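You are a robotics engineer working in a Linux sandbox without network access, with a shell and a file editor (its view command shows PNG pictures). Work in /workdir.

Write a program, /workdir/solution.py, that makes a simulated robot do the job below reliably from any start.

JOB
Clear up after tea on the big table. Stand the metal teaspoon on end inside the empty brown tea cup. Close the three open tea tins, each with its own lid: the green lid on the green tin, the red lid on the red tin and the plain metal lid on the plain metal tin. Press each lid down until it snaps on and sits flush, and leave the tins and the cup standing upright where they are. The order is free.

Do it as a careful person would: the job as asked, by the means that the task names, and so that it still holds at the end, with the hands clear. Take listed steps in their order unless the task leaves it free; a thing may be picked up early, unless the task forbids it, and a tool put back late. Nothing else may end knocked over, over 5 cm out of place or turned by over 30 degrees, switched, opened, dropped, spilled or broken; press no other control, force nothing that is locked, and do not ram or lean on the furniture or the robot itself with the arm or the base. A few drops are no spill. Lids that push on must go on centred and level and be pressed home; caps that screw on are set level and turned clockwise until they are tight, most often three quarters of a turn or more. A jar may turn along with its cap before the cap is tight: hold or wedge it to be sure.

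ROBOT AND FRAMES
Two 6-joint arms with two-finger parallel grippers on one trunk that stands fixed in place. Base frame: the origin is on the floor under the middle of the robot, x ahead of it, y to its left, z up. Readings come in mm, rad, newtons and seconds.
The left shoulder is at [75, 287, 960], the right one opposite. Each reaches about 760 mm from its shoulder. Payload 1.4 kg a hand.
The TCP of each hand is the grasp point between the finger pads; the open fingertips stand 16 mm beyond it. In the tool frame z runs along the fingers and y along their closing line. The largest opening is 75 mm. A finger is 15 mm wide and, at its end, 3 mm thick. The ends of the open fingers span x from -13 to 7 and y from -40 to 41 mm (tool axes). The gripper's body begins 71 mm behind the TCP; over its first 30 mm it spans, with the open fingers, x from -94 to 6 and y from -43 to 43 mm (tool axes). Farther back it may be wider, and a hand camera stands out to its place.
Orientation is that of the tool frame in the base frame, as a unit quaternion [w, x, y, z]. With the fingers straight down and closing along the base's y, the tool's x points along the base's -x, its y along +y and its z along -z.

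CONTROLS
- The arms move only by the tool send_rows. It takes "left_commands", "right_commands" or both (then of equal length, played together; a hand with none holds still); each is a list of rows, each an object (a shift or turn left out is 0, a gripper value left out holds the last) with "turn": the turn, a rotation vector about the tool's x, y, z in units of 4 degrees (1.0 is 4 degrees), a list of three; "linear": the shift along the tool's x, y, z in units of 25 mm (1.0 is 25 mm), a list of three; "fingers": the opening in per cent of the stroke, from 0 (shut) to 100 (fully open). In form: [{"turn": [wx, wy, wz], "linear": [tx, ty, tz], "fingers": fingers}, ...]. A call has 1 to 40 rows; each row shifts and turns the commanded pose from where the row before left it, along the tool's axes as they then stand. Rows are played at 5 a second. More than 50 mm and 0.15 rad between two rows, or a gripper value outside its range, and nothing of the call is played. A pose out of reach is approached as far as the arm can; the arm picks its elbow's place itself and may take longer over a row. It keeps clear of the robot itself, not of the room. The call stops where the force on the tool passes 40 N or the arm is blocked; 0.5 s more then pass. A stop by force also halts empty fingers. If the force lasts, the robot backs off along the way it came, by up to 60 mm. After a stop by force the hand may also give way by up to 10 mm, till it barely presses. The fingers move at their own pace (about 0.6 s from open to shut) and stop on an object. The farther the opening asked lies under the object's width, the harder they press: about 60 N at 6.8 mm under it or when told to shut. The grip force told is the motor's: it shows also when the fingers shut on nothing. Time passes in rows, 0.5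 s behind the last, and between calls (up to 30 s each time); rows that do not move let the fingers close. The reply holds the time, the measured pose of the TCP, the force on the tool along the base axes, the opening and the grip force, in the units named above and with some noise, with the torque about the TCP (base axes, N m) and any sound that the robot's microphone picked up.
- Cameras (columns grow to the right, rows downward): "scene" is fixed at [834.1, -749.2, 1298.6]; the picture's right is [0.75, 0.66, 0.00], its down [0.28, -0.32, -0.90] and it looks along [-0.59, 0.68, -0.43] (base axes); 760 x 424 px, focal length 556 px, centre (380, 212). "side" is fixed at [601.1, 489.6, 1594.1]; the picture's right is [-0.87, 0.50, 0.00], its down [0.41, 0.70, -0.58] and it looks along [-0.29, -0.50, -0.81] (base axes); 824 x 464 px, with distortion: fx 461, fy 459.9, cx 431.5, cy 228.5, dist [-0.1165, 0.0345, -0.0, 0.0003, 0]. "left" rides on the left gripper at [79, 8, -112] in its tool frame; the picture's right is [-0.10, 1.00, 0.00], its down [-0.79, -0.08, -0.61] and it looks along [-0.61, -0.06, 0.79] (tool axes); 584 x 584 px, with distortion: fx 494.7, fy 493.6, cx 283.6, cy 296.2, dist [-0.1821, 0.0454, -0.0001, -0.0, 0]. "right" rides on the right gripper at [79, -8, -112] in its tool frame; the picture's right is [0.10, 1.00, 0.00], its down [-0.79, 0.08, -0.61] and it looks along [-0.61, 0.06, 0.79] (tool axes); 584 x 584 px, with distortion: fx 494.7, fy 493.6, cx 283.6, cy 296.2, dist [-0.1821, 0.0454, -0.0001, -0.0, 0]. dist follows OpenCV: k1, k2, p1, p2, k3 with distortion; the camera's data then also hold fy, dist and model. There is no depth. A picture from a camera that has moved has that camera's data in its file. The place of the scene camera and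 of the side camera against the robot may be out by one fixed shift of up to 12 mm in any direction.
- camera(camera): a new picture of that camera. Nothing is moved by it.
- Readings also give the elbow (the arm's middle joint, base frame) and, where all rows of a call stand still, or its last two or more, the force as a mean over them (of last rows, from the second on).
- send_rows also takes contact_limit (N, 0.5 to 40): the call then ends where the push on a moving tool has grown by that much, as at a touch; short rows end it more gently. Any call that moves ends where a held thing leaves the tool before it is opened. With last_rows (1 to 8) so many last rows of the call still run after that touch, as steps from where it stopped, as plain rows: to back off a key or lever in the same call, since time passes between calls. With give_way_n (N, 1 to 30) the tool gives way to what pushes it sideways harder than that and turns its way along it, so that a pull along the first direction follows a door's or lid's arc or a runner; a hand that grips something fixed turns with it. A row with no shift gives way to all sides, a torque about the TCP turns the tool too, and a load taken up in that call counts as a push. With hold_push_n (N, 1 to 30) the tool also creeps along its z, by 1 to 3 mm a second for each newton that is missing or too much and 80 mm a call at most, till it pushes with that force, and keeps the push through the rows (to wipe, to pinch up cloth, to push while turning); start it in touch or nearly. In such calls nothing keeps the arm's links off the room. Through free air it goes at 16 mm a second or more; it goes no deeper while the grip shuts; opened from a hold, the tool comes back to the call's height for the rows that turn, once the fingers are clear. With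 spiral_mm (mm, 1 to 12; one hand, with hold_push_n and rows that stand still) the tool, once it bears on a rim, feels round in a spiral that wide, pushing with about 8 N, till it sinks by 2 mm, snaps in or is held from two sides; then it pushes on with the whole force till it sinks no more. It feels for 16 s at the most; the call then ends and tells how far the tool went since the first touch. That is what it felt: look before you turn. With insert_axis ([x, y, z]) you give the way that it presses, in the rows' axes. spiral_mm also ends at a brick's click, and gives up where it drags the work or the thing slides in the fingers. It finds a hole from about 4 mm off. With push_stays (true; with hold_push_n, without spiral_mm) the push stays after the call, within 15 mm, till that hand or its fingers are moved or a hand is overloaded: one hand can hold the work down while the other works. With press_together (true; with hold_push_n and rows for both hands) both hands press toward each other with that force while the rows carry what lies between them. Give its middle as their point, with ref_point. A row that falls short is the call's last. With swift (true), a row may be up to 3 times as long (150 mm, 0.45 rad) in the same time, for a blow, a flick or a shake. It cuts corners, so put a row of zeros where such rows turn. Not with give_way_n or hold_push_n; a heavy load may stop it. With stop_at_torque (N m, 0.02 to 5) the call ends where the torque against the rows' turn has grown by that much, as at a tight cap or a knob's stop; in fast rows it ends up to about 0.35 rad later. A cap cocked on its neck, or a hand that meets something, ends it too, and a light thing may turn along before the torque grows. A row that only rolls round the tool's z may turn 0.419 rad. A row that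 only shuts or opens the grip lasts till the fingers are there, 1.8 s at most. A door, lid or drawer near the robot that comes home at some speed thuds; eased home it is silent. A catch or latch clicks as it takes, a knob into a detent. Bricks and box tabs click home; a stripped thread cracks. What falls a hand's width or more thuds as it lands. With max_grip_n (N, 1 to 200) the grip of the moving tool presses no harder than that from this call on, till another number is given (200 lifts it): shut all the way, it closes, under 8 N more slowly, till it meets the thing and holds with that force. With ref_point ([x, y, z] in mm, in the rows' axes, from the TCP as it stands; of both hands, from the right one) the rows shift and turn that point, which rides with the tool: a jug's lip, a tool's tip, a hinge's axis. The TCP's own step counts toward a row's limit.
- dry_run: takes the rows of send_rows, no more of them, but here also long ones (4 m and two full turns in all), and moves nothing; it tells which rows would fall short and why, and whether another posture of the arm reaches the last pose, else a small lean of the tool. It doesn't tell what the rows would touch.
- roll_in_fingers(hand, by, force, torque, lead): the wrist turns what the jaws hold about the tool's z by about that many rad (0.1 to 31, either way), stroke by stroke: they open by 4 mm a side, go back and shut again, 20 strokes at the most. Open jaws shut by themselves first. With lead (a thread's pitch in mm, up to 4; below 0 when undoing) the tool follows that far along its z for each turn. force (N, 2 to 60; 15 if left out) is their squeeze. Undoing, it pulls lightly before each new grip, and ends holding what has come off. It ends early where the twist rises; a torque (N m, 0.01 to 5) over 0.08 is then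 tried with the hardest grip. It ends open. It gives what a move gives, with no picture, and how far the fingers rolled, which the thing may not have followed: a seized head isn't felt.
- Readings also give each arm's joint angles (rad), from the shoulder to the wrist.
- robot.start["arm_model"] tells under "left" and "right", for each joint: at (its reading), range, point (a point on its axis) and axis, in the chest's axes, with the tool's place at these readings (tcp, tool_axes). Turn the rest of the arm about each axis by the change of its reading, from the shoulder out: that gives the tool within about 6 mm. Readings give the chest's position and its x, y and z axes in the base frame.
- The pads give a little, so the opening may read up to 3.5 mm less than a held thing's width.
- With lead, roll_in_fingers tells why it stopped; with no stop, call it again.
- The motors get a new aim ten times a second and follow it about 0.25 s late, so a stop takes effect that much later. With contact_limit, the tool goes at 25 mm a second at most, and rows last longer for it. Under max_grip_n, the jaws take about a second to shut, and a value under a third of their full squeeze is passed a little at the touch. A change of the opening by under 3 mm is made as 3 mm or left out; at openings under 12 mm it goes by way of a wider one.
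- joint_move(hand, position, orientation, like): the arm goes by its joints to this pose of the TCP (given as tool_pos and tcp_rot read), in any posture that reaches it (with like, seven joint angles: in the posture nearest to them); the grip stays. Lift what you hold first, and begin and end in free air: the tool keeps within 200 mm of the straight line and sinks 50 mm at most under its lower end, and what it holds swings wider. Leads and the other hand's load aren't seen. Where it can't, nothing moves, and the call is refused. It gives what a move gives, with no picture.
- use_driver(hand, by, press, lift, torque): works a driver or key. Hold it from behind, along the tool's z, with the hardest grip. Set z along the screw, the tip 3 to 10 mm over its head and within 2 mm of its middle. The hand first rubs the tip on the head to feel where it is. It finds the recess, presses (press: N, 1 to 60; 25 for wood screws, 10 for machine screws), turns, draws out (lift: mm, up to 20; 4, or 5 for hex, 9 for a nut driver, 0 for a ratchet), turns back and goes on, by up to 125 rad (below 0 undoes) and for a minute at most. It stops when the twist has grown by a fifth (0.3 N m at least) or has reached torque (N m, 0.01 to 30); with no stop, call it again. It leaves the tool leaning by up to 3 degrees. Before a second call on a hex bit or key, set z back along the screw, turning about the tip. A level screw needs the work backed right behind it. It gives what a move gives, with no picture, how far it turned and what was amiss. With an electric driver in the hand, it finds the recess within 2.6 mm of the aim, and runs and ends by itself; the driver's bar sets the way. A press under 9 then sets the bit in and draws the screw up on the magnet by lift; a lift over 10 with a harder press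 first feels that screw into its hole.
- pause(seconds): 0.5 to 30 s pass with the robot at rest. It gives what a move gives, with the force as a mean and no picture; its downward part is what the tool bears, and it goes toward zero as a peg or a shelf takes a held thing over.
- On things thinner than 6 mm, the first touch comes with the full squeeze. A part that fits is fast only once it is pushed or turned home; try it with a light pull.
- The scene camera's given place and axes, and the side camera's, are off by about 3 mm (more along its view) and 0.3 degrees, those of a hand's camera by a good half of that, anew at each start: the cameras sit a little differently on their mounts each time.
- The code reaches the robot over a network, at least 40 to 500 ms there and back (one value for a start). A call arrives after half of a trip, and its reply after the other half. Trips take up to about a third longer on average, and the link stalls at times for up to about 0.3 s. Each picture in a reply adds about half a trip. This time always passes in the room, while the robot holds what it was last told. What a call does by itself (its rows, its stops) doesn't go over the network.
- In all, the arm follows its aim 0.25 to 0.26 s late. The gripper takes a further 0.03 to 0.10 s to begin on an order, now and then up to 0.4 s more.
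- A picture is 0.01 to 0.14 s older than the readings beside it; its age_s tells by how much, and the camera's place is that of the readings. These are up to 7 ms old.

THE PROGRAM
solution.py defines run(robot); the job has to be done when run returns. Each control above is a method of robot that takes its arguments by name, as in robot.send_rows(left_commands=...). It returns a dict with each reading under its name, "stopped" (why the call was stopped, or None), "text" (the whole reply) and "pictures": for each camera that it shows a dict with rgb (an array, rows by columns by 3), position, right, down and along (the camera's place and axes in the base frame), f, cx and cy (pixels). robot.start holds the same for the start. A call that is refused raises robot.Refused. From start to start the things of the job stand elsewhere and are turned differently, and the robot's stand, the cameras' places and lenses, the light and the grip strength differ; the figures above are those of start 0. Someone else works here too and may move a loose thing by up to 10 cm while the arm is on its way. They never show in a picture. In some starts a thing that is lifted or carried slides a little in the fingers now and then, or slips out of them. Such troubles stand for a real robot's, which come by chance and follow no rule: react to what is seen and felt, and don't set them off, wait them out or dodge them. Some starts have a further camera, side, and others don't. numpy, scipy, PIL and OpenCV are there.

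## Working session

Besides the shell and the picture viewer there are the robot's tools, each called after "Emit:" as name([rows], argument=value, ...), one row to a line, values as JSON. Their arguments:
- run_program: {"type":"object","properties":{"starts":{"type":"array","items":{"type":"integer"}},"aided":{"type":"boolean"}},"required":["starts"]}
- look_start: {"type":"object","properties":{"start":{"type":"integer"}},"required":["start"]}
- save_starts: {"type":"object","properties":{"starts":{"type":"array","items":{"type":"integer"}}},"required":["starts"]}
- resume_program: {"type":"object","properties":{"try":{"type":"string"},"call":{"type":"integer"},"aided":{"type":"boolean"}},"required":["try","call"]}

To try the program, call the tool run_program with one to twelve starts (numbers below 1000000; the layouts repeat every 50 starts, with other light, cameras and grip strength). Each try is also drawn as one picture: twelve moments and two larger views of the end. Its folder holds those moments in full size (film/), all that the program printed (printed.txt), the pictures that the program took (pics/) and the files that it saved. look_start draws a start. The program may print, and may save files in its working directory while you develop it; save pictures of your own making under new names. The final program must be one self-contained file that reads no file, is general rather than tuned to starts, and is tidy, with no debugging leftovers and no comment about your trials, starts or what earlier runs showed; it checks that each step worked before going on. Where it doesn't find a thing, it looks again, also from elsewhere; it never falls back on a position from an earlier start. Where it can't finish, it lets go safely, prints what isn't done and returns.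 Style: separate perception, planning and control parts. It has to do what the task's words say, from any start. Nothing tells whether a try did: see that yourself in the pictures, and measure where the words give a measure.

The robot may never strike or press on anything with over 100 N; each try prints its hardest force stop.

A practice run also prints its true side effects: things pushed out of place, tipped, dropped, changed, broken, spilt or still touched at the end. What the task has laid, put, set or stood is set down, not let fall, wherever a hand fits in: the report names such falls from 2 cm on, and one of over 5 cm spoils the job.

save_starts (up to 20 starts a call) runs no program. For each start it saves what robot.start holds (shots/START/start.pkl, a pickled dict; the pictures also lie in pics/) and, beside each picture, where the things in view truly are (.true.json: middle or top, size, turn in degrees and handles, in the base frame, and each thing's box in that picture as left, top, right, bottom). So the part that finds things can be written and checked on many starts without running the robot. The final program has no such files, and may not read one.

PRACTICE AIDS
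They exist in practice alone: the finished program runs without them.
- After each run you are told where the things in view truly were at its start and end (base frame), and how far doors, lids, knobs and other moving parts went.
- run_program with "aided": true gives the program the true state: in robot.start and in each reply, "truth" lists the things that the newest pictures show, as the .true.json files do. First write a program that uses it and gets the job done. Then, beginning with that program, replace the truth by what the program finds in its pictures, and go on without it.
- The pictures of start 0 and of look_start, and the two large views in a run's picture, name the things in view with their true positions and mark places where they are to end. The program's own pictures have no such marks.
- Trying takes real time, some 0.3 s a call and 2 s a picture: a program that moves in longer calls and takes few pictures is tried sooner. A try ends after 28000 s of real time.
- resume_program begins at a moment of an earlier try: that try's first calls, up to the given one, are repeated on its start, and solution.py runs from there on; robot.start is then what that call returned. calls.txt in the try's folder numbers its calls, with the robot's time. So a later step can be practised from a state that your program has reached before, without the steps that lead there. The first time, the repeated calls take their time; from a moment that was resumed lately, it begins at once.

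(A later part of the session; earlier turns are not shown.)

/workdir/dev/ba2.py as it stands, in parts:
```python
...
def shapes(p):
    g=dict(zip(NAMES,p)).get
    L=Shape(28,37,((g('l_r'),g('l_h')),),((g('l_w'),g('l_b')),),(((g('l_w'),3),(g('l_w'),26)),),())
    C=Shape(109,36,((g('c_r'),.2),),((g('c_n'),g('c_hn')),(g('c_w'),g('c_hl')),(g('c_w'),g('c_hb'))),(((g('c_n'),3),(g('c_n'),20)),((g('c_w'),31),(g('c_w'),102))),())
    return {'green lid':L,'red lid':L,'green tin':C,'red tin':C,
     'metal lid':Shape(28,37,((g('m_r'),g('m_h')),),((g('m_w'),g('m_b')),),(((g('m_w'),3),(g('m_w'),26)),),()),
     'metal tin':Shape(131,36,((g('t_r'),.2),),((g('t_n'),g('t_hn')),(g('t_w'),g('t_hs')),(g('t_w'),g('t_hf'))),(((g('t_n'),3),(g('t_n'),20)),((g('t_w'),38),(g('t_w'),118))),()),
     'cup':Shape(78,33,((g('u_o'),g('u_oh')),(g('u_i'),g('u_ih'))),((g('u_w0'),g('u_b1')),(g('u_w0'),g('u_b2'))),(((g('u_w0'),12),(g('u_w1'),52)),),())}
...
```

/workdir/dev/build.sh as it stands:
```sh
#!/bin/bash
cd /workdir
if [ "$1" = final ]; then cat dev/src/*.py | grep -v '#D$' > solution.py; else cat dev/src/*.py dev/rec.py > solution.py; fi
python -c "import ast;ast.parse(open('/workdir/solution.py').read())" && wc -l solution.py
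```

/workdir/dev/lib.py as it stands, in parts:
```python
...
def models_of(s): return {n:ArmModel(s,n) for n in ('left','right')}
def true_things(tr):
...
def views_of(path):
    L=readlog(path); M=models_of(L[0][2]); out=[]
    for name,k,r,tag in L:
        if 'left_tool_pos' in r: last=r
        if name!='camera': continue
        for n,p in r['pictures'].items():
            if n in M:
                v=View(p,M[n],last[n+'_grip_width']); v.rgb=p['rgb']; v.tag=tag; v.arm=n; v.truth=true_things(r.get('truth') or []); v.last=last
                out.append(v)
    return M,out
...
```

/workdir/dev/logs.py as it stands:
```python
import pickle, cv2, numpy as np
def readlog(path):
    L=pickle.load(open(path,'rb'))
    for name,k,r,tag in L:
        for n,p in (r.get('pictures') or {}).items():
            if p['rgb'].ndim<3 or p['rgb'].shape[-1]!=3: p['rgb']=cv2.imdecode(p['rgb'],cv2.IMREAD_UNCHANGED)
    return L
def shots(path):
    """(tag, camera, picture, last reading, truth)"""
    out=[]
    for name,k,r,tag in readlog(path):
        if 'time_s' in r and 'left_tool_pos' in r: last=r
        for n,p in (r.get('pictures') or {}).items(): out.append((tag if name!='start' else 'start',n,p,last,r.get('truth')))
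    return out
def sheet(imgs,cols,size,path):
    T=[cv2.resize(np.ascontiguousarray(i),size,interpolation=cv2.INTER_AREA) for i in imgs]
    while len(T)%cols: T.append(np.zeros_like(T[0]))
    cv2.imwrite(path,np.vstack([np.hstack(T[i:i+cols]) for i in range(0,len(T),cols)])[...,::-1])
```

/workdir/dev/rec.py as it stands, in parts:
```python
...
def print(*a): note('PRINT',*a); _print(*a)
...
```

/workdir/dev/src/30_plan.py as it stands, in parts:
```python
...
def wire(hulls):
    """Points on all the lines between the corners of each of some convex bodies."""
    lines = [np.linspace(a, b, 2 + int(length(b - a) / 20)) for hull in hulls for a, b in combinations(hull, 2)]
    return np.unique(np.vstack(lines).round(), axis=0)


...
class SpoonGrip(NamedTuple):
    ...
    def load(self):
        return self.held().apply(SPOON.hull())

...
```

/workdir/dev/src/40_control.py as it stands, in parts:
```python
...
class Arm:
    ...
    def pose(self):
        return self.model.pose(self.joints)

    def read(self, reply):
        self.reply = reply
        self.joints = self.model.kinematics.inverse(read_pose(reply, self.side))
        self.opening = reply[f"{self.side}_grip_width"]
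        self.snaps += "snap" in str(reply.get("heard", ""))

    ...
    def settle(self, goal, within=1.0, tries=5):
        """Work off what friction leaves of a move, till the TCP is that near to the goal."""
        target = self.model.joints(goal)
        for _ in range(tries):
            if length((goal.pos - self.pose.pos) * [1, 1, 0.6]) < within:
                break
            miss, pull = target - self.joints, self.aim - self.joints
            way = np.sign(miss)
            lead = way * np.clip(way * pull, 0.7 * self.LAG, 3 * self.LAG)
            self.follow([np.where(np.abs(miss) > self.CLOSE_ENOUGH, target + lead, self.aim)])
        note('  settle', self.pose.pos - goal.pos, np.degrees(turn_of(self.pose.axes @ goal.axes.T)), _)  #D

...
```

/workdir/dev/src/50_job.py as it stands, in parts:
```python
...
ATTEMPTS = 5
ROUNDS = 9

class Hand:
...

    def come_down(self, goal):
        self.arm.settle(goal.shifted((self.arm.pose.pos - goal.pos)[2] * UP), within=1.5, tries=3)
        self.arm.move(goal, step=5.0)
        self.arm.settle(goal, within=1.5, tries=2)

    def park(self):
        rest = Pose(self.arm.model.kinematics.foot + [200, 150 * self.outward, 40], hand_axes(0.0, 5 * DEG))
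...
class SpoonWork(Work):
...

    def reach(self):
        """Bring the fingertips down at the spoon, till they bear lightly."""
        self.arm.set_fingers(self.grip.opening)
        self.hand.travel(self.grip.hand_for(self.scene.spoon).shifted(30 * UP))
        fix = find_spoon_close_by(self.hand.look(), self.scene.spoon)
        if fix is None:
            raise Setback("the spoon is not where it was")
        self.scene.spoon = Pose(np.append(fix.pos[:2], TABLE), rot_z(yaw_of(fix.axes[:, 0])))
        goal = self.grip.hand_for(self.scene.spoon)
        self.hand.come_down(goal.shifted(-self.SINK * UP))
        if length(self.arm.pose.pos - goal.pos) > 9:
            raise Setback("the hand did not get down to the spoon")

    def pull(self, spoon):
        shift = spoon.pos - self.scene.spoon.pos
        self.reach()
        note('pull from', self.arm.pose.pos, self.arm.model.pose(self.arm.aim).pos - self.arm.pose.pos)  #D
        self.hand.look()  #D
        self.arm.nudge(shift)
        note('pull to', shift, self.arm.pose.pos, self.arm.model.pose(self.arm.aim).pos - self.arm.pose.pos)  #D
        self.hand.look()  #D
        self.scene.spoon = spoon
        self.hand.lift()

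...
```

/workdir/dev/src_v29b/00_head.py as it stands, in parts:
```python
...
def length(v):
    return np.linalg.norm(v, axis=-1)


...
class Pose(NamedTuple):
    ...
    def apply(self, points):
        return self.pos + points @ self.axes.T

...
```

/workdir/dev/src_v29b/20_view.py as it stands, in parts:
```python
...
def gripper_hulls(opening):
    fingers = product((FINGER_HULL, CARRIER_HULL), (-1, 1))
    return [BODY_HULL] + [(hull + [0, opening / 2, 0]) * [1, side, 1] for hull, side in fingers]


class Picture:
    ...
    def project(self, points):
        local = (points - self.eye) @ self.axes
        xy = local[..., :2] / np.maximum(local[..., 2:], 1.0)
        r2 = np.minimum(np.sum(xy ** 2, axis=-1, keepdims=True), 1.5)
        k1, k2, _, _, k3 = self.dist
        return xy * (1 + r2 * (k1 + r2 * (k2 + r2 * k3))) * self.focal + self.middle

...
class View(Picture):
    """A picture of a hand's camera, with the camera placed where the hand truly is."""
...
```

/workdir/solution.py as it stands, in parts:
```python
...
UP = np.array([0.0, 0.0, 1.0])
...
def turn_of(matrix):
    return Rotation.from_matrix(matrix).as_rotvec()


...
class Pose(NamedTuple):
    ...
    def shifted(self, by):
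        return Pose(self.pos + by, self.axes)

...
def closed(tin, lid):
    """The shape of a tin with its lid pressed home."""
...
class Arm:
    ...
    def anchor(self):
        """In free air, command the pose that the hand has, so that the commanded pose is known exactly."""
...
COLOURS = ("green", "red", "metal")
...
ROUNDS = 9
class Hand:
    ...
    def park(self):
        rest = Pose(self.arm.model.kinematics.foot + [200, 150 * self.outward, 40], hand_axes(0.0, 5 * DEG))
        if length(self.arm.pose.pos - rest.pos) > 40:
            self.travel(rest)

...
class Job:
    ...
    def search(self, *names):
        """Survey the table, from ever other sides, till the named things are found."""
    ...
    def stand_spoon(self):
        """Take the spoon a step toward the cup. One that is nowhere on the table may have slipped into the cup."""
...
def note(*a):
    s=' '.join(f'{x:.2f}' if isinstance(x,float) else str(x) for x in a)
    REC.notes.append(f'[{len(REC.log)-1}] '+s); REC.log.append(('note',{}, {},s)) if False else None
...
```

Emit:
run_program(starts=[40,36,13], aided=true)

```text
start 40: the program ran to its end; ended at 46 s after 23 calls; force stops 0; side effects: none; picture: runs/048_start40/film.png
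truly, at the start (base frame, mm): tea caddy middle [466.0, -318.0, 794.0], turned -139.0 degrees; tea caddy middle [460.0, 35.0, 794.0], turned 86.0 degrees; tea tin middle [454.0, -156.0, 805.0], turned 94.0 degrees; teaspoon middle [389.0, -64.0, 747.0], turned -166.0 degrees; brown tea cup middle [424.0, 212.0, 779.0], turned 111.0 degrees; tea caddy lid middle [350.0, 90.0, 754.0], turned 90.0 degrees; tea tin lid middle [340.0, -170.0, 754.0], turned 90.0 degrees; tea caddy lid middle [350.0, -290.0, 754.0], turned 90.0 degrees; coffee mill crank middle [640.0, 202.0, 907.0], turned to -0.0 degrees (shut 0.0, open 360.0); takoyaki griddle switch middle [561.0, -390.0, 770.0], turned to -0.0 degrees (shut 0.0, open 20.0); sesame mortar middle [630.0, 40.0, 772.0], turned 90.0 degrees; green tea cup middle [600.0, -110.0, 779.0], turned 90.0 degrees
truly, at the end (base frame, mm): tea caddy middle [466.0, -318.0, 794.0], turned -139.0 degrees; tea caddy middle [460.0, 35.0, 794.0], turned 86.0 degrees; tea tin middle [454.0, -156.0, 805.0], turned 94.0 degrees; teaspoon middle [389.0, -64.0, 747.0], turned -166.0 degrees; brown tea cup middle [424.0, 212.0, 779.0], turned 111.0 degrees; tea caddy lid middle [350.0, -290.0, 754.0], turned 90.0 degrees; tea tin lid middle [340.0, -170.0, 754.0], turned 90.0 degrees; takoyaki griddle switch middle [561.0, -390.0, 770.0], turned to -0.0 degrees (shut 0.0, open 20.0); pickle press middle [630.0, 530.0, 848.0], turned -90.0 degrees; tea caddy lid middle [350.0, 90.0, 754.0], turned 90.0 degrees
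truly, parts that move: coffee mill crank turns from 0 (shut) to 360 (open) degrees: -0 at the start, -0 to -0 on the way, -0 at the end; takoyaki griddle switch turns from 0 (shut) to 20 (open) degrees: -0 at the start, -0 to -0 on the way, -0 at the end; coffee mill drawer slides from 0 (shut) to 70 (open) mm: -0 at the start, -0 to -0 on the way, -0 at the end; pickle press spindle slides from 0 (shut) to 121 (open) mm: 0 at the start, 0 to 0 on the way, 0 at the end; pickle press plate slides from 0 (shut) to 25 (open) mm: -0 at the start, -0 to -0 on the way, -0 at the end
pull no way to get at the spoon
pull no way to get at the spoon
pull no way to get at the spoon
pull no way to get at the spoon
pull no way to get at the spoon
pull no way to get at the spoon
pull no way to get at the spoon

start 36: the program ran to its end; ended at 78 s after 41 calls; force stops 0; side effects: none; picture: runs/048_start36/film.png
truly, at the start (base frame, mm): tea caddy middle [518.0, -279.0, 794.0], turned 31.0 degrees; tea caddy middle [529.0, 66.0, 794.0], turned -111.0 degrees; tea tin middle [529.0, -161.0, 805.0], turned -7.0 degrees; teaspoon middle [373.0, -11.0, 747.0], turned 148.0 degrees; brown tea cup middle [399.0, 287.0, 779.0], turned -73.0 degrees; tea caddy lid middle [400.0, 140.0, 754.0], turned 90.0 degrees; tea tin lid middle [390.0, -120.0, 754.0], turned 90.0 degrees; tea caddy lid middle [400.0, -240.0, 754.0], turned 90.0 degrees
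truly, at the end (base frame, mm): tea caddy middle [518.0, -279.0, 794.0], turned 31.0 degrees; tea caddy middle [529.0, 66.0, 794.0], turned -111.0 degrees; tea tin middle [529.0, -161.0, 805.0], turned -7.0 degrees; teaspoon middle [428.0, -46.0, 747.0], turned 148.0 degrees; brown tea cup middle [399.0, 287.0, 779.0], turned -73.0 degrees; tea caddy lid middle [400.0, -240.0, 754.0], turned 90.0 degrees; tea caddy lid middle [400.0, 140.0, 754.0], turned 90.0 degrees; tea tin lid middle [390.0, -120.0, 754.0], turned 90.0 degrees; takoyaki griddle switch middle [611.0, -340.0, 770.0], turned to -0.0 degrees (shut 0.0, open 20.0); pickle press screw middle [680.0, 571.0, 980.0], turned to 0.0 degrees (shut 0.0, open 2160.0)
truly, parts that move: takoyaki griddle switch turns from 0 (shut) to 20 (open) degrees: -0 at the start, -0 to -0 on the way, -0 at the end; coffee mill crank turns from 0 (shut) to 360 (open) degrees: -0 at the start, -0 to -0 on the way, -0 at the end; coffee mill drawer slides from 0 (shut) to 70 (open) mm: -0 at the start, -0 to -0 on the way, -0 at the end; pickle press screw turns from 0 (shut) to 2160 (open) degrees: 0 at the start, 0 to 0 on the way, 0 at the end; pickle press spindle slides from 0 (shut) to 121 (open) mm: 0 at the start, 0 to 0 on the way, 0 at the end; pickle press plate slides from 0 (shut) to 25 (open) mm: -0 at the start, -0 to -0 on the way, -0 at the end
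pull left -55.0 225 30 by 70 off by [ 5. -1. -0.] 0 
pull no way to get at the spoon
pull no way to get at the spoon
pull no way to get at the spoon
pull no way to get at the spoon
pull no way to get at the spoon
pull no way to get at the spoon

start 13: the program ran to its end; ended at 134 s after 75 calls; force stops 0; side effects: none; picture: runs/048_start13/film.png
truly, at the start (base frame, mm): tea caddy middle [558.0, -209.0, 794.0], turned -165.0 degrees; tea caddy middle [533.0, 86.0, 794.0], turned 125.0 degrees; tea tin middle [539.0, -72.0, 805.0], turned 98.0 degrees; teaspoon middle [377.0, 14.0, 747.0], turned -5.0 degrees; brown tea cup middle [487.0, 245.0, 779.0], turned -20.0 degrees; tea caddy lid middle [400.0, 140.0, 754.0], turned 90.0 degrees; tea tin lid middle [390.0, -120.0, 754.0], turned 90.0 degrees; tea caddy lid middle [400.0, -240.0, 754.0], turned 90.0 degrees
truly, at the end (base frame, mm): tea caddy middle [558.0, -209.0, 794.0], turned -165.0 degrees; tea caddy middle [533.0, 86.0, 794.0], turned 125.0 degrees; tea tin middle [553.0, -74.0, 805.0], turned 79.0 degrees; teaspoon middle [452.0, -6.0, 747.0], turned -5.0 degrees; brown tea cup middle [487.0, 245.0, 779.0], turned -20.0 degrees; tea caddy lid middle [400.0, -240.0, 754.0], turned 90.0 degrees; tea caddy lid middle [400.0, 140.0, 754.0], turned 90.0 degrees; tea tin lid middle [390.0, -120.0, 754.0], turned 90.0 degrees; takoyaki griddle switch middle [611.0, -340.0, 770.0], turned to -0.0 degrees (shut 0.0, open 20.0); pickle press screw middle [680.0, 571.0, 980.0], turned to 0.0 degrees (shut 0.0, open 2160.0); kitchen timer middle [450.0, 835.0, 915.0], turned -180.0 degrees; pickle press spindle middle [680.0, 580.0, 947.0], slid to 0.0 (shut 0.0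, open 121.0); kitchen timer start key middle [416.0, 859.0, 930.0], slid to -0.0 (shut 0.0, open 3.0)
truly, parts that move: coffee mill crank turns from 0 (shut) to 360 (open) degrees: -0 at the start, -0 to -0 on the way, -0 at the end; coffee mill drawer slides from 0 (shut) to 70 (open) mm: -0 at the start, -0 to -0 on the way, -0 at the end; pickle press screw turns from 0 (shut) to 2160 (open) degrees: 0 at the start, 0 to 0 on the way, 0 at the end; pickle press spindle slides from 0 (shut) to 121 (open) mm: 0 at the start, 0 to 0 on the way, 0 at the end; pickle press plate slides from 0 (shut) to 25 (open) mm: -0 at the start, -0 to -0 on the way, -0 at the end; kitchen timer start key slides from 0 (shut) to 3 (open) mm: -0 at the start, -0 to -0 on the way, -0 at the end; takoyaki griddle switch turns from 0 (shut) to 20 (open) degrees: -0 at the start, -0 to -0 on the way, -0 at the end
pull left 47.5 60 30 by 50 off by [-6.  0.  0.] 0 
pull left 47.5 15 30 by 50 off by [9. 1. 0.] 5 
pull left -55.0 0 20 by 50 off by [ 32. -10.  -0.] -4 
pull no way to get at the spoon
pull no way to get at the spoon
pull no way to get at the spoon
pull no way to get at the spoon
```

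```bash
cd /workdir && grep -h "plan spoon\|spoon close\|pull\|settle\|!!" runs/048_start13/notes.txt runs/048_start36/notes.txt | grep -v "no way" | sed 's/\([0-9]\.[0-9][0-9]\)[0-9]*/\1/g' | cut -c1-200; cat > /tmp/c.py <<'EOF'
exec(open('/workdir/dev/lib.py').read())
ims=[]
for run in ('runs/048_start13',):
    L=readlog(run+'/log.pkl'); last={}
    for i,(name,k,r,_) in enumerate(L):
        if name!='camera': continue
        for n,t in true_things(r.get('truth') or []).items():
            c=np.r_[t['centre'],t['yaw']]
            if n in ('spoon','metal tin') and (n not in last or length(c-last[n])>2): print(run[-7:],i,n,c)
            last[n]=c
        p=list(r['pictures'].values())[0]
        if p['position'][2]<960: ims.append(p['rgb'])
sheet(ims,3,(400,400),'/tmp/a.png')
EOF
python /tmp/c.py
```

```text
[24] plan spoon left 8.71 (SpoonPull(yaw=1.04, pitch=0.52, along=47.5), (array([423.1,   5.5, 739.6]), -4.75))
[27]   spoon close [ 5.4  6.2 -0.1] 0.55 0.88
[30]   settle [ 0.7  0.4 -2.4] [-0.  -0.2  0. ] 2
[33]   settle [-0.   0.1  8.5] [ 0.   0.2 -0. ] 1
[33] pull from [423.4   8.8 762.4] [ -3.2   2.7 -22. ]
[35] pull to [49.8 -4.1 -0.1] [469.1   3.4 762.5] [  1.    4.  -22.2]
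[39] PRINT pull left 47.50 60 30 by 50 off by [-6.  0.  0.] 0 
[41] plan spoon left -10.82 (SpoonPull(yaw=0.26, pitch=0.52, along=47.5), (array([467.1,   1.9, 739.8]), -5.09))
[44]   spoon close [ 3.4  0.4 -0.1] 0.40 0.64
[45]   settle [-0.9 -0.2 -1.7] [ 0.  -0.1 -0. ] 1
[48]   settle [ 3.4 -3.1  7.8] [-0.2 -0.7 -0.3] 1
[48] pull from [466.9  -1.7 761.7] [ -5.3   7.3 -18.9]
[50] pull to [49.8 -4.4 -0.1] [516.5  -5.4 762.2] [ -5.1   6.5 -19.5]
[56] PRINT pull left 47.50 15 30 by 50 off by [9. 1. 0.] 5 
[60] plan spoon left 10.71 (SpoonPull(yaw=0.0, pitch=0.34, along=-55.0), (array([417.1,   3.4, 740. ]), -0.47))
[63]   spoon close [ 7.  -4.1  0.1] 0.71 0.23
[65]   settle [-1.2  0.4 -0.8] [ 0.2  0.2 -0.2] 2
[68]   settle [ 1.1 -0.6  6.1] [0.  0.1 0.1] 1
[68] pull from [418.5   0.7 760.5] [ -0.5   0.5 -15.9]
[70] pull to [-50.    0.4  -0. ] [391.5  -8.9 760.3] [-23.5  10.5 -15.8]
[74] PRINT pull left -55.00 0 20 by 50 off by [ 32. -10.  -0.] -4 
[25] plan spoon left 11.00 (SpoonPull(yaw=3.92, pitch=0.52, along=-55.0), (array([433.2, -45.3, 740.1]), 147.98))
[28]   spoon close [-1.7  6.1  0.1] 0.66 0.66
[31]   settle [ 1.3 -1.3  2.6] [-0.1 -0.1  0.1] 2
[34]   settle [ 4.7 -3.1  9.3] [-0.6 -1.  -0.2] 1
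[34] pull from [418.  -36.7 763.1] [ -9.    7.8 -23.6]
[36] pull to [ 59.4 -37.1   0. ] [472.4 -71.3 763.6] [ -4.1   5.3 -24. ]
[40] PRINT pull left -55.00 225 30 by 70 off by [ 5. -1. -0.] 0 
start13 5 metal tin [539. -72. 805.  98.]
start13 5 spoon [377.  14. 747.  -5.]
start13 34 spoon [378.  16. 750.  -6.]
start13 36 spoon [422.   9. 750.  -6.]
start13 39 spoon [422.   9. 747.  -7.]
start13 49 spoon [426.   5. 749.  -7.]
start13 51 metal tin [553. -74. 806.  79.]
start13 51 spoon [475.  -1. 749.  -5.]
start13 54 spoon [475.   1. 747.  -5.]
start13 71 spoon [452.  -6. 747.  -5.]
```

```bash
cd /workdir && tail -12 runs/044_start440/calls.txt; bash dev/build.sh && cat > dev/res440.py <<'EOF'

class _FS:
    seen = 0.0
    name = ''
    def __init__(s, p, view): s.p = np.array(p, float); s.view = view
    def measure(s): return s.p, np.zeros(3)
def _do(self):
    sc = self.scene
    for c in COLOURS:
        sc.shapes[c + ' tin'] = closed(sc.shapes[c + ' tin'], sc.shapes.pop(c + ' lid'))
    self.left_to_do = ['spoon']
    for hand in self.hands.values():
        hand.arm.anchor()
    self.search("spoon", *sc.shapes)
    v = sc.sightings[0].view
    sc.sightings += [_FS(p, v) for p in ((350, 90, 768), (340, -170, 768), (350, -290, 768))]
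    for _ in range(ROUNDS):
        if self.left_to_do:
            try:
                self.stand_spoon()
            except Setback as e:
                print(e)
    for hand in self.hands.values():
        hand.park()
    print(self.left_to_do)
Job.do = _do
EOF
cat dev/res440.py >> solution.py
```

```text
130 255.1 s send_rows
131 255.4 s camera
132 260.5 s send_rows
133 264.7 s send_rows
134 265.0 s camera
135 266.7 s send_rows
136 268.1 s send_rows
137 270.1 s send_rows
138 271.1 s joint_move
139 277.6 s send_rows
140 277.9 s camera
141 312.1 s send_rows
1891 solution.py
```

Emit:
resume_program(try="044_start440", call=141, aided=true)

```text
start 440: the program crashed; ended at 312 s after 0 calls; force stops 0; side effects: none; picture: runs/049_start440/film.png
truly, at the start (base frame, mm): tea caddy middle [466.0, -318.0, 794.0], turned -139.0 degrees; tea caddy middle [460.0, 35.0, 794.0], turned 86.0 degrees; tea tin middle [454.0, -156.0, 805.0], turned 94.0 degrees; teaspoon middle [389.0, -64.0, 747.0], turned -166.0 degrees; brown tea cup middle [424.0, 212.0, 779.0], turned 111.0 degrees; tea caddy lid middle [350.0, 90.0, 754.0], turned 90.0 degrees; tea tin lid middle [340.0, -170.0, 754.0], turned 90.0 degrees; tea caddy lid middle [350.0, -290.0, 754.0], turned 90.0 degrees; coffee mill crank middle [640.0, 202.0, 907.0], turned to -0.0 degrees (shut 0.0, open 360.0); takoyaki griddle switch middle [561.0, -390.0, 770.0], turned to -0.0 degrees (shut 0.0, open 20.0); sesame mortar middle [630.0, 40.0, 772.0], turned 90.0 degrees; green tea cup middle [600.0, -110.0, 779.0], turned 90.0 degrees
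truly, at the end (base frame, mm): tea caddy middle [463.0, -318.0, 794.0], turned -136.0 degrees; tea caddy middle [456.0, 38.0, 794.0], turned 86.0 degrees; tea tin middle [452.0, -158.0, 805.0], turned 94.0 degrees; teaspoon middle [451.0, -12.0, 747.0], turned -170.0 degrees; brown tea cup middle [424.0, 212.0, 779.0], turned 111.0 degrees; tea caddy lid middle [463.0, -318.0, 839.0], turned 126.0 degrees; tea tin lid middle [452.0, -158.0, 861.0], turned 85.0 degrees; kitchen timer middle [400.0, 785.0, 915.0], turned -180.0 degrees; takoyaki griddle switch middle [561.0, -390.0, 770.0], turned to -0.0 degrees (shut 0.0, open 20.0); pickle press screw middle [630.0, 521.0, 980.0], turned to 0.0 degrees (shut 0.0, open 2160.0); pickle press spindle middle [630.0, 530.0, 947.0], slid to 0.0 (shut 0.0, open 121.0); pickle press plate middle [630.0, 530.0, 875.0], slid to -0.0 (shut 0.0, open 25.0); pickle press middle [630.0, 530.0, 848.0], turned -90.0 degrees
truly, parts that move: coffee mill crank turns from 0 (shut) to 360 (open) degrees: -0 at the start, -0 to -0 on the way, -0 at the end; takoyaki griddle switch turns from 0 (shut) to 20 (open) degrees: -0 at the start, -0 to -0 on the way, -0 at the end; coffee mill drawer slides from 0 (shut) to 70 (open) mm: -0 at the start, -0 to -0 on the way, -0 at the end; pickle press screw turns from 0 (shut) to 2160 (open) degrees: 0 at the start, 0 to 0 on the way, 0 at the end; pickle press spindle slides from 0 (shut) to 121 (open) mm: 0 at the start, 0 to 0 on the way, 0 at the end; pickle press plate slides from 0 (shut) to 25 (open) mm: -0 at the start, -0 to -0 on the way, -0 at the end
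Traceback (most recent call last):
  File "solution.py", line 1887, in run
    try: _run(r)
         ~~~~^^^
  File "solution.py", line 1860, in run
    Job(robot).do()
    ~~~^^^^^^^
  File "solution.py", line 1725, in __init__
    arms = [Arm(robot, side) for side in ("left", "right")]
            ~~~^^^^^^^^^^^^^
  File "solution.py", line 1207, in __init__
    self.model = ArmModel(robot.start, side)
                 ~~~~~~~~^^^^^^^^^^^^^^^^^^^
  File "solution.py", line 203, in __init__
    self.mount = read_pose(start, side).inverse().then(camera_pose(start["pictures"][side]))
                                                                   ~~~~~~~~~~~~~~~~~^^^^^^
KeyError: 'left'
```

```bash
cd /workdir && cat >> dev/res440.py <<'EOF'
_init = Job.__init__
def _i(self, robot):
    start = dict(robot.start)
    start["pictures"] = {s: robot.camera(camera=s)["pictures"][s] for s in ("left", "right")}
    robot.start = start
    _init(self, robot)
Job.__init__ = _i
EOF
bash dev/build.sh && cat dev/res440.py >> solution.py
```

```text
1891 solution.py
```

Emit:
resume_program(try="044_start440", call=141, aided=true)

```text
start 440: the program ran to its end; ended at 734 s after 172 calls; force stops 0; side effects: none; picture: runs/050_start440/film.png
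truly, at the start (base frame, mm): tea caddy middle [466.0, -318.0, 794.0], turned -139.0 degrees; tea caddy middle [460.0, 35.0, 794.0], turned 86.0 degrees; tea tin middle [454.0, -156.0, 805.0], turned 94.0 degrees; teaspoon middle [389.0, -64.0, 747.0], turned -166.0 degrees; brown tea cup middle [424.0, 212.0, 779.0], turned 111.0 degrees; tea caddy lid middle [350.0, 90.0, 754.0], turned 90.0 degrees; tea tin lid middle [340.0, -170.0, 754.0], turned 90.0 degrees; tea caddy lid middle [350.0, -290.0, 754.0], turned 90.0 degrees; coffee mill crank middle [640.0, 202.0, 907.0], turned to -0.0 degrees (shut 0.0, open 360.0); takoyaki griddle switch middle [561.0, -390.0, 770.0], turned to -0.0 degrees (shut 0.0, open 20.0); sesame mortar middle [630.0, 40.0, 772.0], turned 90.0 degrees; green tea cup middle [600.0, -110.0, 779.0], turned 90.0 degrees
truly, at the end (base frame, mm): tea caddy middle [463.0, -318.0, 794.0], turned -136.0 degrees; tea caddy middle [465.0, 44.0, 794.0], turned 91.0 degrees; tea tin middle [452.0, -158.0, 805.0], turned 94.0 degrees; teaspoon middle [425.0, 188.0, 809.0], turned 80.0 degrees; brown tea cup middle [424.0, 212.0, 779.0], turned 111.0 degrees; tea caddy lid middle [463.0, -318.0, 839.0], turned 126.0 degrees; tea tin lid middle [452.0, -158.0, 861.0], turned 85.0 degrees; takoyaki griddle switch middle [561.0, -390.0, 770.0], turned to -0.0 degrees (shut 0.0, open 20.0); kitchen timer middle [400.0, 785.0, 915.0], turned -180.0 degrees; pickle press screw middle [630.0, 521.0, 980.0], turned to 0.0 degrees (shut 0.0, open 2160.0); pickle press spindle middle [630.0, 530.0, 947.0], slid to 0.0 (shut 0.0, open 121.0); pickle press plate middle [630.0, 530.0, 875.0], slid to -0.0 (shut 0.0, open 25.0); pickle press middle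 [630.0, 530.0, 848.0], turned -90.0 degrees
truly, parts that move: coffee mill crank turns from 0 (shut) to 360 (open) degrees: -0 at the start, -0 to -0 on the way, -0 at the end; takoyaki griddle switch turns from 0 (shut) to 20 (open) degrees: -0 at the start, -0 to -0 on the way, -0 at the end; pickle press screw turns from 0 (shut) to 2160 (open) degrees: 0 at the start, 0 to 0 on the way, 0 at the end; pickle press spindle slides from 0 (shut) to 121 (open) mm: 0 at the start, 0 to 0 on the way, 0 at the end; pickle press plate slides from 0 (shut) to 25 (open) mm: -0 at the start, -0 to -0 on the way, -0 at the end; coffee mill drawer slides from 0 (shut) to 70 (open) mm: -0 at the start, -0 to -0 on the way, -0 at the end; kitchen timer minute key slides from 0 (shut) to 3 (open) mm: -0 at the start, -0 to -0 on the way, -0 at the end
the hand did not get down to the spoon
stopped in row 8 (right hand): the held thing left the tool; the commanded pose is now the measured one
[]
```

```bash
cd /workdir && grep -h "plan spoon\|spoon close\|pull\|settle\|!!\|spot\|survey\|PRINT\|grip" runs/050_start440/notes.txt | sed 's/\([0-9]\.[0-9][0-9]\)[0-9]*/\1/g' | cut -c1-220; cat > /tmp/c.py <<'EOF'
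exec(open('/workdir/dev/lib.py').read())
ims=[]
for run in sys.argv[1:]:
    L=readlog(run+'/log.pkl'); last={}
    for i,(name,k,r,_) in enumerate(L):
        if name!='camera': continue
        for n,t in true_things(r.get('truth') or []).items():
            c=np.r_[t['centre'],t['yaw']]
            if n in ('spoon','red tin') and (n not in last or length(c-last[n])>2): print(run[-7:],i,n,c)
            last[n]=c
        p=list(r['pictures'].values())[0]
        if p['position'][2]<960: im=p['rgb'].copy(); cv2.putText(im,str(i),(10,40),0,1.2,(0,255,255),2); ims.append(im)
sheet(ims[:8],4,(380,380),'/tmp/a.png')
EOF
python /tmp/c.py runs/050_start440
```

```text
[23] survey {'cup': array([425., 218.]), 'red tin': array([458.,  42.]), 'green tin': array([ 466., -313.]), 'metal tin': array([ 455., -150.])} [451.7  -3.3 740. ]
[25] spot spoon [454.1  -7.8 740.1] 0 0
[25] plan spoon right 2.16 (SpoonPull(yaw=4.18, pitch=0.52, along=47.5), (array([374.9, -19.1, 740. ]), -171.88))
[28]   spoon close [-1.8 -6.8 -0.1] 0.52 1.00
[29]   settle [-0.2  0.5 -2.2] [-0.1  0.4 -0.2] 1
[32]   settle [8.  6.8 9.2] [ 1.5 -2.   0.2] 1
[36] PRINT the hand did not get down to the spoon
[47] spot spoon [458.9 -14.2 740. ] 0 -80
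[47] plan spoon left 5.79 (SpoonPull(yaw=2.35, pitch=0.17, along=47.5), (array([379.2, -20.8, 740.1]), -175.31))
[50]   spoon close [-0.8 -0.2  0.3] 0.64 0.94
[50]   settle [-0.3  0.4  0. ] [-0.3 -0.2 -0.6] 0
[53]   settle [-0.   0.   6.1] [0.2 0.2 0.1] 1
[53] pull from [411.7 -19.6 760.5] [ -2.7   5.8 -21.3]
[55] pull to [-79.7  -6.5   0. ] [358.2 -33.8 761. ] [-29.   13.5 -21.8]
[60] spot spoon [413.8 -24.3 740. ] 0 0
[60] plan spoon right 3.21 (SpoonGrip(facing=-1, pitch=0.55, along=8.0, roll=-0.20), (array([353.8, -24.3, 740. ]), -90.00))
[63]   spoon close [-1.3  2.1 -0.2] 0.53 1.00
[65]   settle [ 0.2 -0.2 -2.3] [ 0.3 -0.3 -0.2] 2
[68]   settle [-2.1 -2.1  4.1] [-0.7  0.4 -0. ] 1
[70] spoon grip 4.80
[72] !! stopped in row 8 (right hand): the held thing left the tool; the commanded pose is now the measured one None
[76] PRINT stopped in row 8 (right hand): the held thing left the tool; the commanded pose is now the measured one
[96] survey {'cup': array([427., 219.]), 'red tin': array([467.,  48.]), 'green tin': array([ 463., -316.]), 'metal tin': array([ 453., -154.])} [478. -74. 740.]
[99] spot spoon [477.6 -76.1 740.1] 0 0
[99] plan spoon left 13.55 (SpoonPull(yaw=3.40, pitch=0.52, along=47.5), (array([408.2, -36.2, 739.9]), 150.10))
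[102]   spoon close [ 5.9 -2.5 -0.3] 0.43 0.46
[105]   settle [-1.   2.1 -5.3] [0.1 0.2 0.3] 2
[108]   settle [ 3.9 -0.2  4.9] [ 0.1 -1.2  0.3] 1
[108] pull from [442.4 -53.  758.8] [-11.    7.8 -21.2]
[110] pull to [-69.4  39.9  -0.2] [390.8 -26.9 758.6] [-28.8  21.7 -21.1]
[114] spot spoon [436.6 -53.9 740.1] 0 0
[117] spot spoon [435.4 -57.2 740.1] 0 0
[117] plan spoon right 4.07 (SpoonGrip(facing=1, pitch=-0.27, along=47.5, roll=0.0), (array([ 345.4, -107.2,  740.1]), -90.00))
[120]   spoon close [ 4.3  5.  -0.7] 0.61 0.69
[123]   settle [-0.5 -1.9 -0.5] [-0.2  0.3 -0.5] 2
[126]   settle [-0.5 -1.5  4.7] [-0.8 -0.3  0. ] 1
[128] spoon grip 26.40
[133]   settle [ 0.7  0.4 -0.2] [ 0.2 -0.4  0. ] 2
[135]   settle [ 0.5 -0.3 -1. ] [-0.2  0.   0.1] 1
[140] spot spoon [ 349.3 -111.3  740. ] 0 0
[140] plan spoon left 15.44 (SpoonGrip(facing=1, pitch=0.55, along=-28.0, roll=0.0), None)
[142] spot cup [427.5 218.  818. ] 0 0
[146]   spoon close [-0.4  1.2  0.7] 0.63 0.91
[148]   settle [-0.4 -0.3 -1.2] [-0.1  0.3 -0. ] 2
[151]   settle [-1.7  1.9  4.6] [0.5 0.3 0.2] 1
[153] spoon grip 6.20
[158]   settle [-0.3 -1.3 -2.2] [-0.1  0.4 -0.2] 2
[164]   settle [1.5 0.3 0.2] [-0.1 -0.2 -0.1] 2
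[167]   settle [-0.  -0.1 -1.6] [0.3 0.  0. ] 1
[172] PRINT []
tart440 1 spoon [ 451.  -12.  747. -170.]
tart440 1 red tin [456.  38. 794.  86.]
tart440 39 spoon [ 458.  -18.  747. -175.]
tart440 39 red tin [465.  44. 794.  91.]
tart440 56 spoon [ 409.  -31.  750. -175.]
tart440 60 spoon [ 409.  -30.  747. -174.]
tart440 71 spoon [ 411.  -37.  768. -179.]
tart440 80 spoon [479. -77. 747. 152.]
tart440 109 spoon [485. -82. 747. 153.]
tart440 111 spoon [436. -58. 749. 152.]
tart440 129 spoon [436. -59. 770. 151.]
tart440 140 spoon [ 351. -112.  747.  -92.]
tart440 154 spoon [ 351. -114.  764.  -92.]
tart440 159 spoon [425. 191. 898.  80.]
tart440 168 spoon [426. 192. 815.  79.]
tart440 171 spoon [425. 188. 809.  80.]
```

View /tmp/a.png

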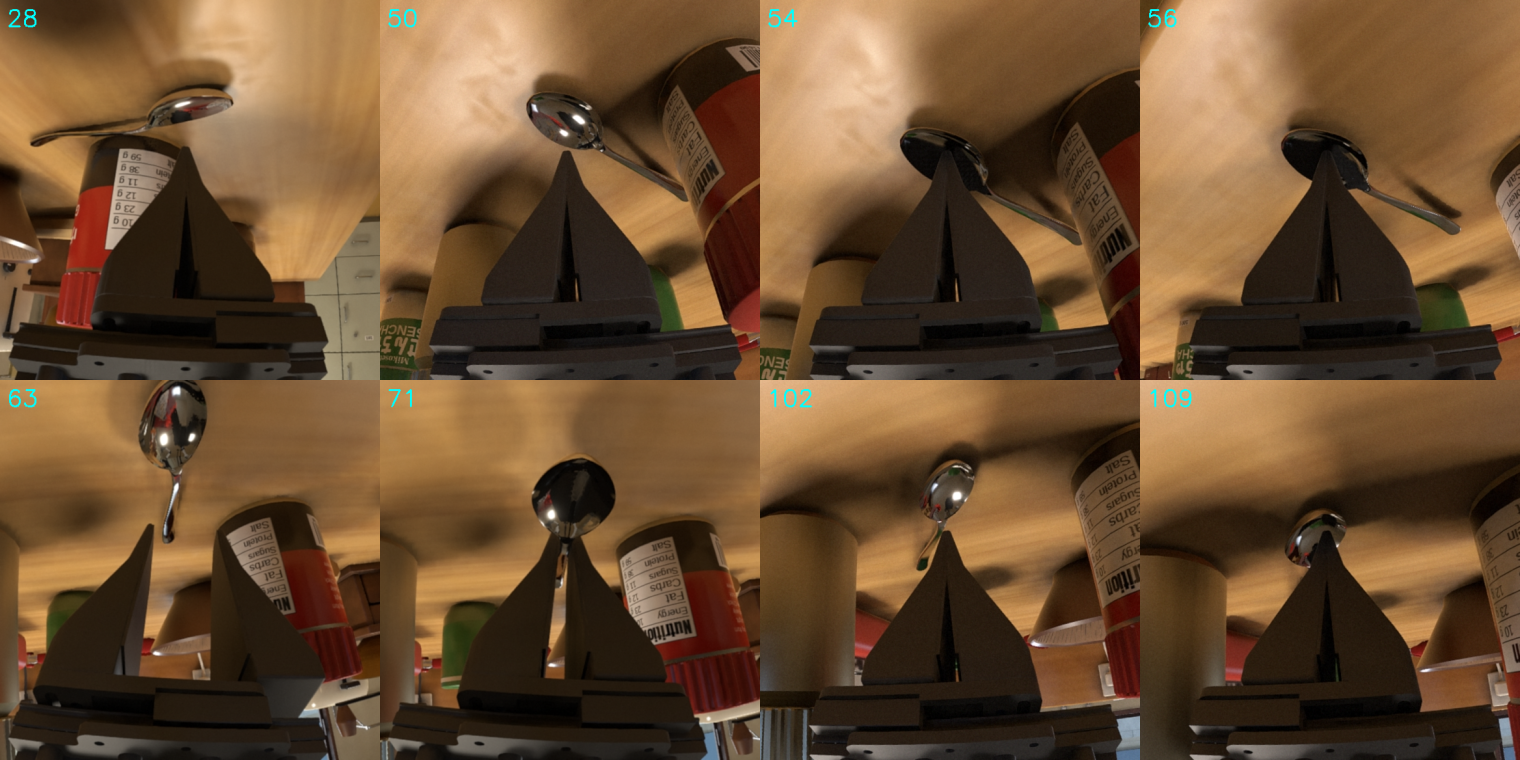

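```bash
cd /workdir && python - <<'EOF'
p='dev/src/50_job.py'; s=open(p).read()
s=s.replace('''    def come_down(self, goal):
''','''    def come_down(self, goal, tries=2):
''').replace('''        self.arm.settle(goal, within=1.5, tries=2)

    def park''','''        self.arm.settle(goal, within=1.5, tries=tries)

    def park''')
s=s.replace('''    def reach(self):
        """Bring the fingertips down at the spoon, till they bear lightly."""
''','''    def reach(self, firmly):
        """Bring the fingertips down at the spoon, till they bear on it or on the table."""
''')
s=s.replace('''        self.hand.come_down(goal.shifted(-self.SINK * UP))
''','''        self.hand.come_down(goal.shifted(-self.SINK * UP), tries=2 if firmly else 0)
''')
s=s.replace('''        self.reach()
        note('pull from''','''        self.reach(firmly=False)
        note('pull from''').replace('''        self.reach()
''','''        self.reach(firmly=True)
''')
s=s.replace('ROUNDS = 9','ROUNDS = 14')
open(p,'w').write(s)
p='dev/src/40_control.py'; s=open(p).read()
s=s.replace("np.degrees(turn_of(self.pose.axes @ goal.axes.T)), _)  #D","np.degrees(turn_of(self.pose.axes @ goal.axes.T)))  #D")
open(p,'w').write(s)
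EOF
bash dev/build.sh && cat dev/res440.py >> solution.py
```

```text
1891 solution.py
```

Emit:
resume_program(try="044_start440", call=141, aided=true)

```text
start 440: the program ran to its end; ended at 825 s after 214 calls; force stops 0; side effects: none; picture: runs/051_start440/film.png
truly, at the start (base frame, mm): tea caddy middle [466.0, -318.0, 794.0], turned -139.0 degrees; tea caddy middle [460.0, 35.0, 794.0], turned 86.0 degrees; tea tin middle [454.0, -156.0, 805.0], turned 94.0 degrees; teaspoon middle [389.0, -64.0, 747.0], turned -166.0 degrees; brown tea cup middle [424.0, 212.0, 779.0], turned 111.0 degrees; tea caddy lid middle [350.0, 90.0, 754.0], turned 90.0 degrees; tea tin lid middle [340.0, -170.0, 754.0], turned 90.0 degrees; tea caddy lid middle [350.0, -290.0, 754.0], turned 90.0 degrees; coffee mill crank middle [640.0, 202.0, 907.0], turned to -0.0 degrees (shut 0.0, open 360.0); takoyaki griddle switch middle [561.0, -390.0, 770.0], turned to -0.0 degrees (shut 0.0, open 20.0); sesame mortar middle [630.0, 40.0, 772.0], turned 90.0 degrees; green tea cup middle [600.0, -110.0, 779.0], turned 90.0 degrees
truly, at the end (base frame, mm): tea caddy middle [463.0, -318.0, 794.0], turned -136.0 degrees; tea caddy middle [458.0, 53.0, 794.0], turned 86.0 degrees; tea tin middle [452.0, -158.0, 805.0], turned 94.0 degrees; teaspoon middle [422.0, 188.0, 809.0], turned 91.0 degrees; brown tea cup middle [424.0, 212.0, 779.0], turned 111.0 degrees; tea caddy lid middle [463.0, -318.0, 839.0], turned 126.0 degrees; tea tin lid middle [452.0, -158.0, 861.0], turned 85.0 degrees; takoyaki griddle switch middle [561.0, -390.0, 770.0], turned to -0.0 degrees (shut 0.0, open 20.0); kitchen timer middle [400.0, 785.0, 915.0], turned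 -180.0 degrees; pickle press screw middle [630.0, 521.0, 980.0], turned to 0.0 degrees (shut 0.0, open 2160.0); pickle press spindle middle [630.0, 530.0, 947.0], slid to 0.0 (shut 0.0, open 121.0); pickle press plate middle [630.0, 530.0, 875.0], slid to -0.0 (shut 0.0, open 25.0); pickle press middle [630.0, 530.0, 848.0], turned -90.0 degrees
truly, parts that move: coffee mill crank turns from 0 (shut) to 360 (open) degrees: -0 at the start, -0 to -0 on the way, -0 at the end; takoyaki griddle switch turns from 0 (shut) to 20 (open) degrees: -0 at the start, -0 to -0 on the way, -0 at the end; pickle press screw turns from 0 (shut) to 2160 (open) degrees: 0 at the start, 0 to 0 on the way, 0 at the end; pickle press spindle slides from 0 (shut) to 121 (open) mm: 0 at the start, 0 to 0 on the way, 0 at the end; pickle press plate slides from 0 (shut) to 25 (open) mm: -0 at the start, -0 to -0 on the way, -0 at the end; coffee mill drawer slides from 0 (shut) to 70 (open) mm: -0 at the start, -0 to -0 on the way, -0 at the end; kitchen timer minute key slides from 0 (shut) to 3 (open) mm: -0 at the start, -0 to -0 on the way, -0 at the end
the hand did not get down to the spoon
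stopped in row 7 (right hand): the held thing left the tool; the commanded pose is now the measured one
the spoon is not where it was
[]
```

```bash
cd /workdir && R=$(ls -d runs/*_start440 | tail -1); echo $R; grep -h "plan spoon\|spoon close\|pull\|!!\|spot\|PRINT\|grip" $R/notes.txt | sed 's/\([0-9]\.[0-9][0-9]\)[0-9]*/\1/g' | cut -c1-200; python /tmp/c.py $R
```

```text
runs/051_start440
[25] spot spoon [454.5  -7.8 740.1] 0 0
[36] spot spoon [451.4  -6.  740.1] 0 -80
[36] plan spoon left 2.18 (SpoonPull(yaw=3.14, pitch=0.52, along=47.5), (array([391.9, -13.9, 740.1]), -172.42))
[39]   spoon close [ 6.9 -0.9 -0.1] 0.56 0.45
[46] PRINT the hand did not get down to the spoon
[56] spot spoon [451.7  -3.  740. ] 0 -80
[56] plan spoon left 9.97 (SpoonPull(yaw=2.35, pitch=0.52, along=47.5), (array([373.3, -19.2, 739.9]), -168.31))
[59]   spoon close [-1.7 -0.4 -0.3] 0.54 1.00
[60] pull from [399.8 -12.9 759.3] [ -4.4   4.4 -11.6]
[62] pull to [-78.3 -16.2  -0.1] [332.2 -33.9 760.1] [-15.1   9.2 -12.4]
[67] spot spoon [387.6 -25.3 740.1] 0 0
[67] plan spoon right 12.19 (SpoonGrip(facing=-1, pitch=0.55, along=8.0, roll=0.0), (array([357.6, -25.3, 740.1]), -90.00))
[70]   spoon close [ 3.6  2.9 -0.6] 0.45 1.00
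[78] spoon grip 4.80
[80] !! stopped in row 7 (right hand): the held thing left the tool; the commanded pose is now the measured one None
[84] PRINT stopped in row 7 (right hand): the held thing left the tool; the commanded pose is now the measured one
[115] PRINT the spoon is not where it was
[145] spot spoon [475.2 -10.2 740.1] 0 -80
[145] plan spoon left 1.13 (SpoonGrip(facing=1, pitch=-0.27, along=47.5, roll=0.20), (array([385.2, -60.2, 740.1]), -149.99))
[148]   spoon close [-1.   0.5 -0.4] 0.55 0.70
[156] spoon grip 7.00
[167] spot spoon [390.3 -62.3 740. ] 0 0
[167] plan spoon right 12.31 (SpoonGrip(facing=-1, pitch=0.55, along=-10.0, roll=0.0), (array([360.3, -62.3, 740. ]), -90.00))
[170]   spoon close [ 2.5 -0.  -0.2] 0.45 0.85
[177] spoon grip 5.80
[186] spot spoon [356.8 -63.  740.1] 0 0
[186] plan spoon left 15.31 (SpoonGrip(facing=1, pitch=0.27, along=-42.0, roll=0.0), None)
[188] spot cup [428.  218.5 818. ] 0 0
[192]   spoon close [1.  1.4 0.6] 0.67 0.94
[200] spoon grip 7.40
[214] PRINT []
tart440 1 spoon [ 451.  -12.  747. -170.]
tart440 1 red tin [456.  38. 794.  86.]
tart440 48 spoon [ 451.   -9.  747. -166.]
tart440 48 red tin [458.  53. 794.  86.]
tart440 61 spoon [ 452.   -9.  749. -166.]
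tart440 63 spoon [ 387.  -32.  750. -166.]
tart440 67 spoon [ 387.  -32.  747. -166.]
tart440 79 spoon [ 388.  -28.  768. -166.]
tart440 88 spoon [ 474.  -14.  748. -141.]
tart440 157 spoon [ 469.   -4.  770. -134.]
tart440 167 spoon [ 390.  -66.  747. -141.]
tart440 178 spoon [ 391.  -68.  771. -140.]
tart440 186 spoon [359. -67. 747. -90.]
tart440 201 spoon [355. -64. 765. -88.]
tart440 204 spoon [423. 193. 897.  90.]
tart440 210 spoon [421. 193. 812.  91.]
tart440 213 spoon [422. 188. 809.  91.]
```

```bash
cd /workdir && cat > /tmp/d.py <<'EOF'
exec(open('/workdir/dev/lib.py').read())
L=readlog('runs/051_start440/log.pkl'); M=models_of(pickle.load(open('shots/40/start.pkl','rb'))); ims=[]
for i,(name,k,r,_) in enumerate(L):
    if 'left_tool_pos' in r: last=r
    if name=='camera' and i in (39,192,188):
        n,p=list(r['pictures'].items())[0]; o=last[n+'_grip_width']; v=View(p,M[n],o)
        im=np.clip((p['rgb']/255.)**0.6*255,0,255).astype(np.uint8).copy()
        for h,c in zip(gripper_hulls(o),((255,0,0),(0,255,0),(0,255,0),(0,255,255),(0,255,255))):
            cv2.polylines(im,[cv2.convexHull(v.project(v.hand.apply(wire([h]))).astype(np.int32))],True,c,1)
        cv2.putText(im,f'{i} {o}',(10,30),0,1,(255,255,0),2); ims.append(im)
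sheet(ims,3,(560,560),'/tmp/a.png')
EOF
python /tmp/d.py; grep -n "settle" runs/051_start440/notes.txt | head -4; sed -n 1,12p runs/051_start440/notes.txt | cut -c1-160;  python - <<'EOF'
import sys; sys.path.insert(0,'/workdir/dev')
from logs import *
L=readlog('/workdir/runs/051_start440/log.pkl')
for i in range(37,48):
    n,k,r,_=L[i]; print(i,n,r.get('left_tool_pos'),r.get('left_force'),r.get('left_grip_width'))
EOF
```

```text
6:[41]   settle [ 0.9  0.  -1.3] [-0. -0. -0.]
7:[42]   settle [ 6.2 -7.4  9.9] [-1.5 -1.7  0. ]
12:[59]   settle [ 1.3 -0.4  0. ] [-0.   0.3  0.3]
13:[60]   settle [ 0.2 -2.5  5.5] [-0.3 -0.1 -0.1]
[23] survey {'cup': array([425., 218.]), 'green tin': array([ 465., -313.]), 'red tin': array([458.,  42.]), 'metal tin': array([ 455., -151.])} [452.2  -3.8 74
[25] spot spoon [454.5  -7.8 740.1] 0 0
[36] spot spoon [451.4  -6.  740.1] 0 -80
[36] plan spoon left 2.18 (SpoonPull(yaw=3.141592653589793, pitch=0.5235987755982988, along=47.5), (array([391.9, -13.9, 740.1]), -172.42821844288045))
[39]   spoon close [ 6.9 -0.9 -0.1] 0.56 0.45
[41]   settle [ 0.9  0.  -1.3] [-0. -0. -0.]
[42]   settle [ 6.2 -7.4  9.9] [-1.5 -1.7  0. ]
[46] PRINT the hand did not get down to the spoon
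[56] spot spoon [451.7  -3.  740. ] 0 -80
[56] plan spoon left 9.97 (SpoonPull(yaw=2.356194490192345, pitch=0.5235987755982988, along=47.5), (array([373.3, -19.2, 739.9]), -168.31361617790287))
[59]   spoon close [-1.7 -0.4 -0.3] 0.54 1.00
[59]   settle [ 1.3 -0.4  0. ] [-0.   0.3  0.3]
37 send_rows [252.7, -49.7, 1002.6] [0.1, 1.4, 0.3] 0.0
38 send_rows [402.0, -13.4, 790.8] [0.3, 0.3, 2.1] 0.0
39 camera None None None
40 send_rows [409.9, -13.0, 788.3] [-0.3, -1.7, -0.4] 0.0
41 send_rows [410.0, -12.8, 789.4] [0.3, -0.5, -0.4] 0.0
42 send_rows [415.5, -20.4, 764.0] [-0.9, 0.4, 2.8] 0.0
43 send_rows [415.4, -20.4, 763.9] [0.6, -0.7, 3.9] 0.0
44 send_rows [416.0, -21.2, 763.5] [-1.5, -0.2, 3.1] 25.0
45 send_rows [414.8, -20.9, 784.8] [0.1, 0.5, -1.9] 25.0
46 joint_move [413.9, -21.0, 784.5] [-2.0, 3.6, -0.2] 25.0
47 send_rows [374.5, 47.4, 988.8] [0.6, -0.9, -0.4] 25.0
```

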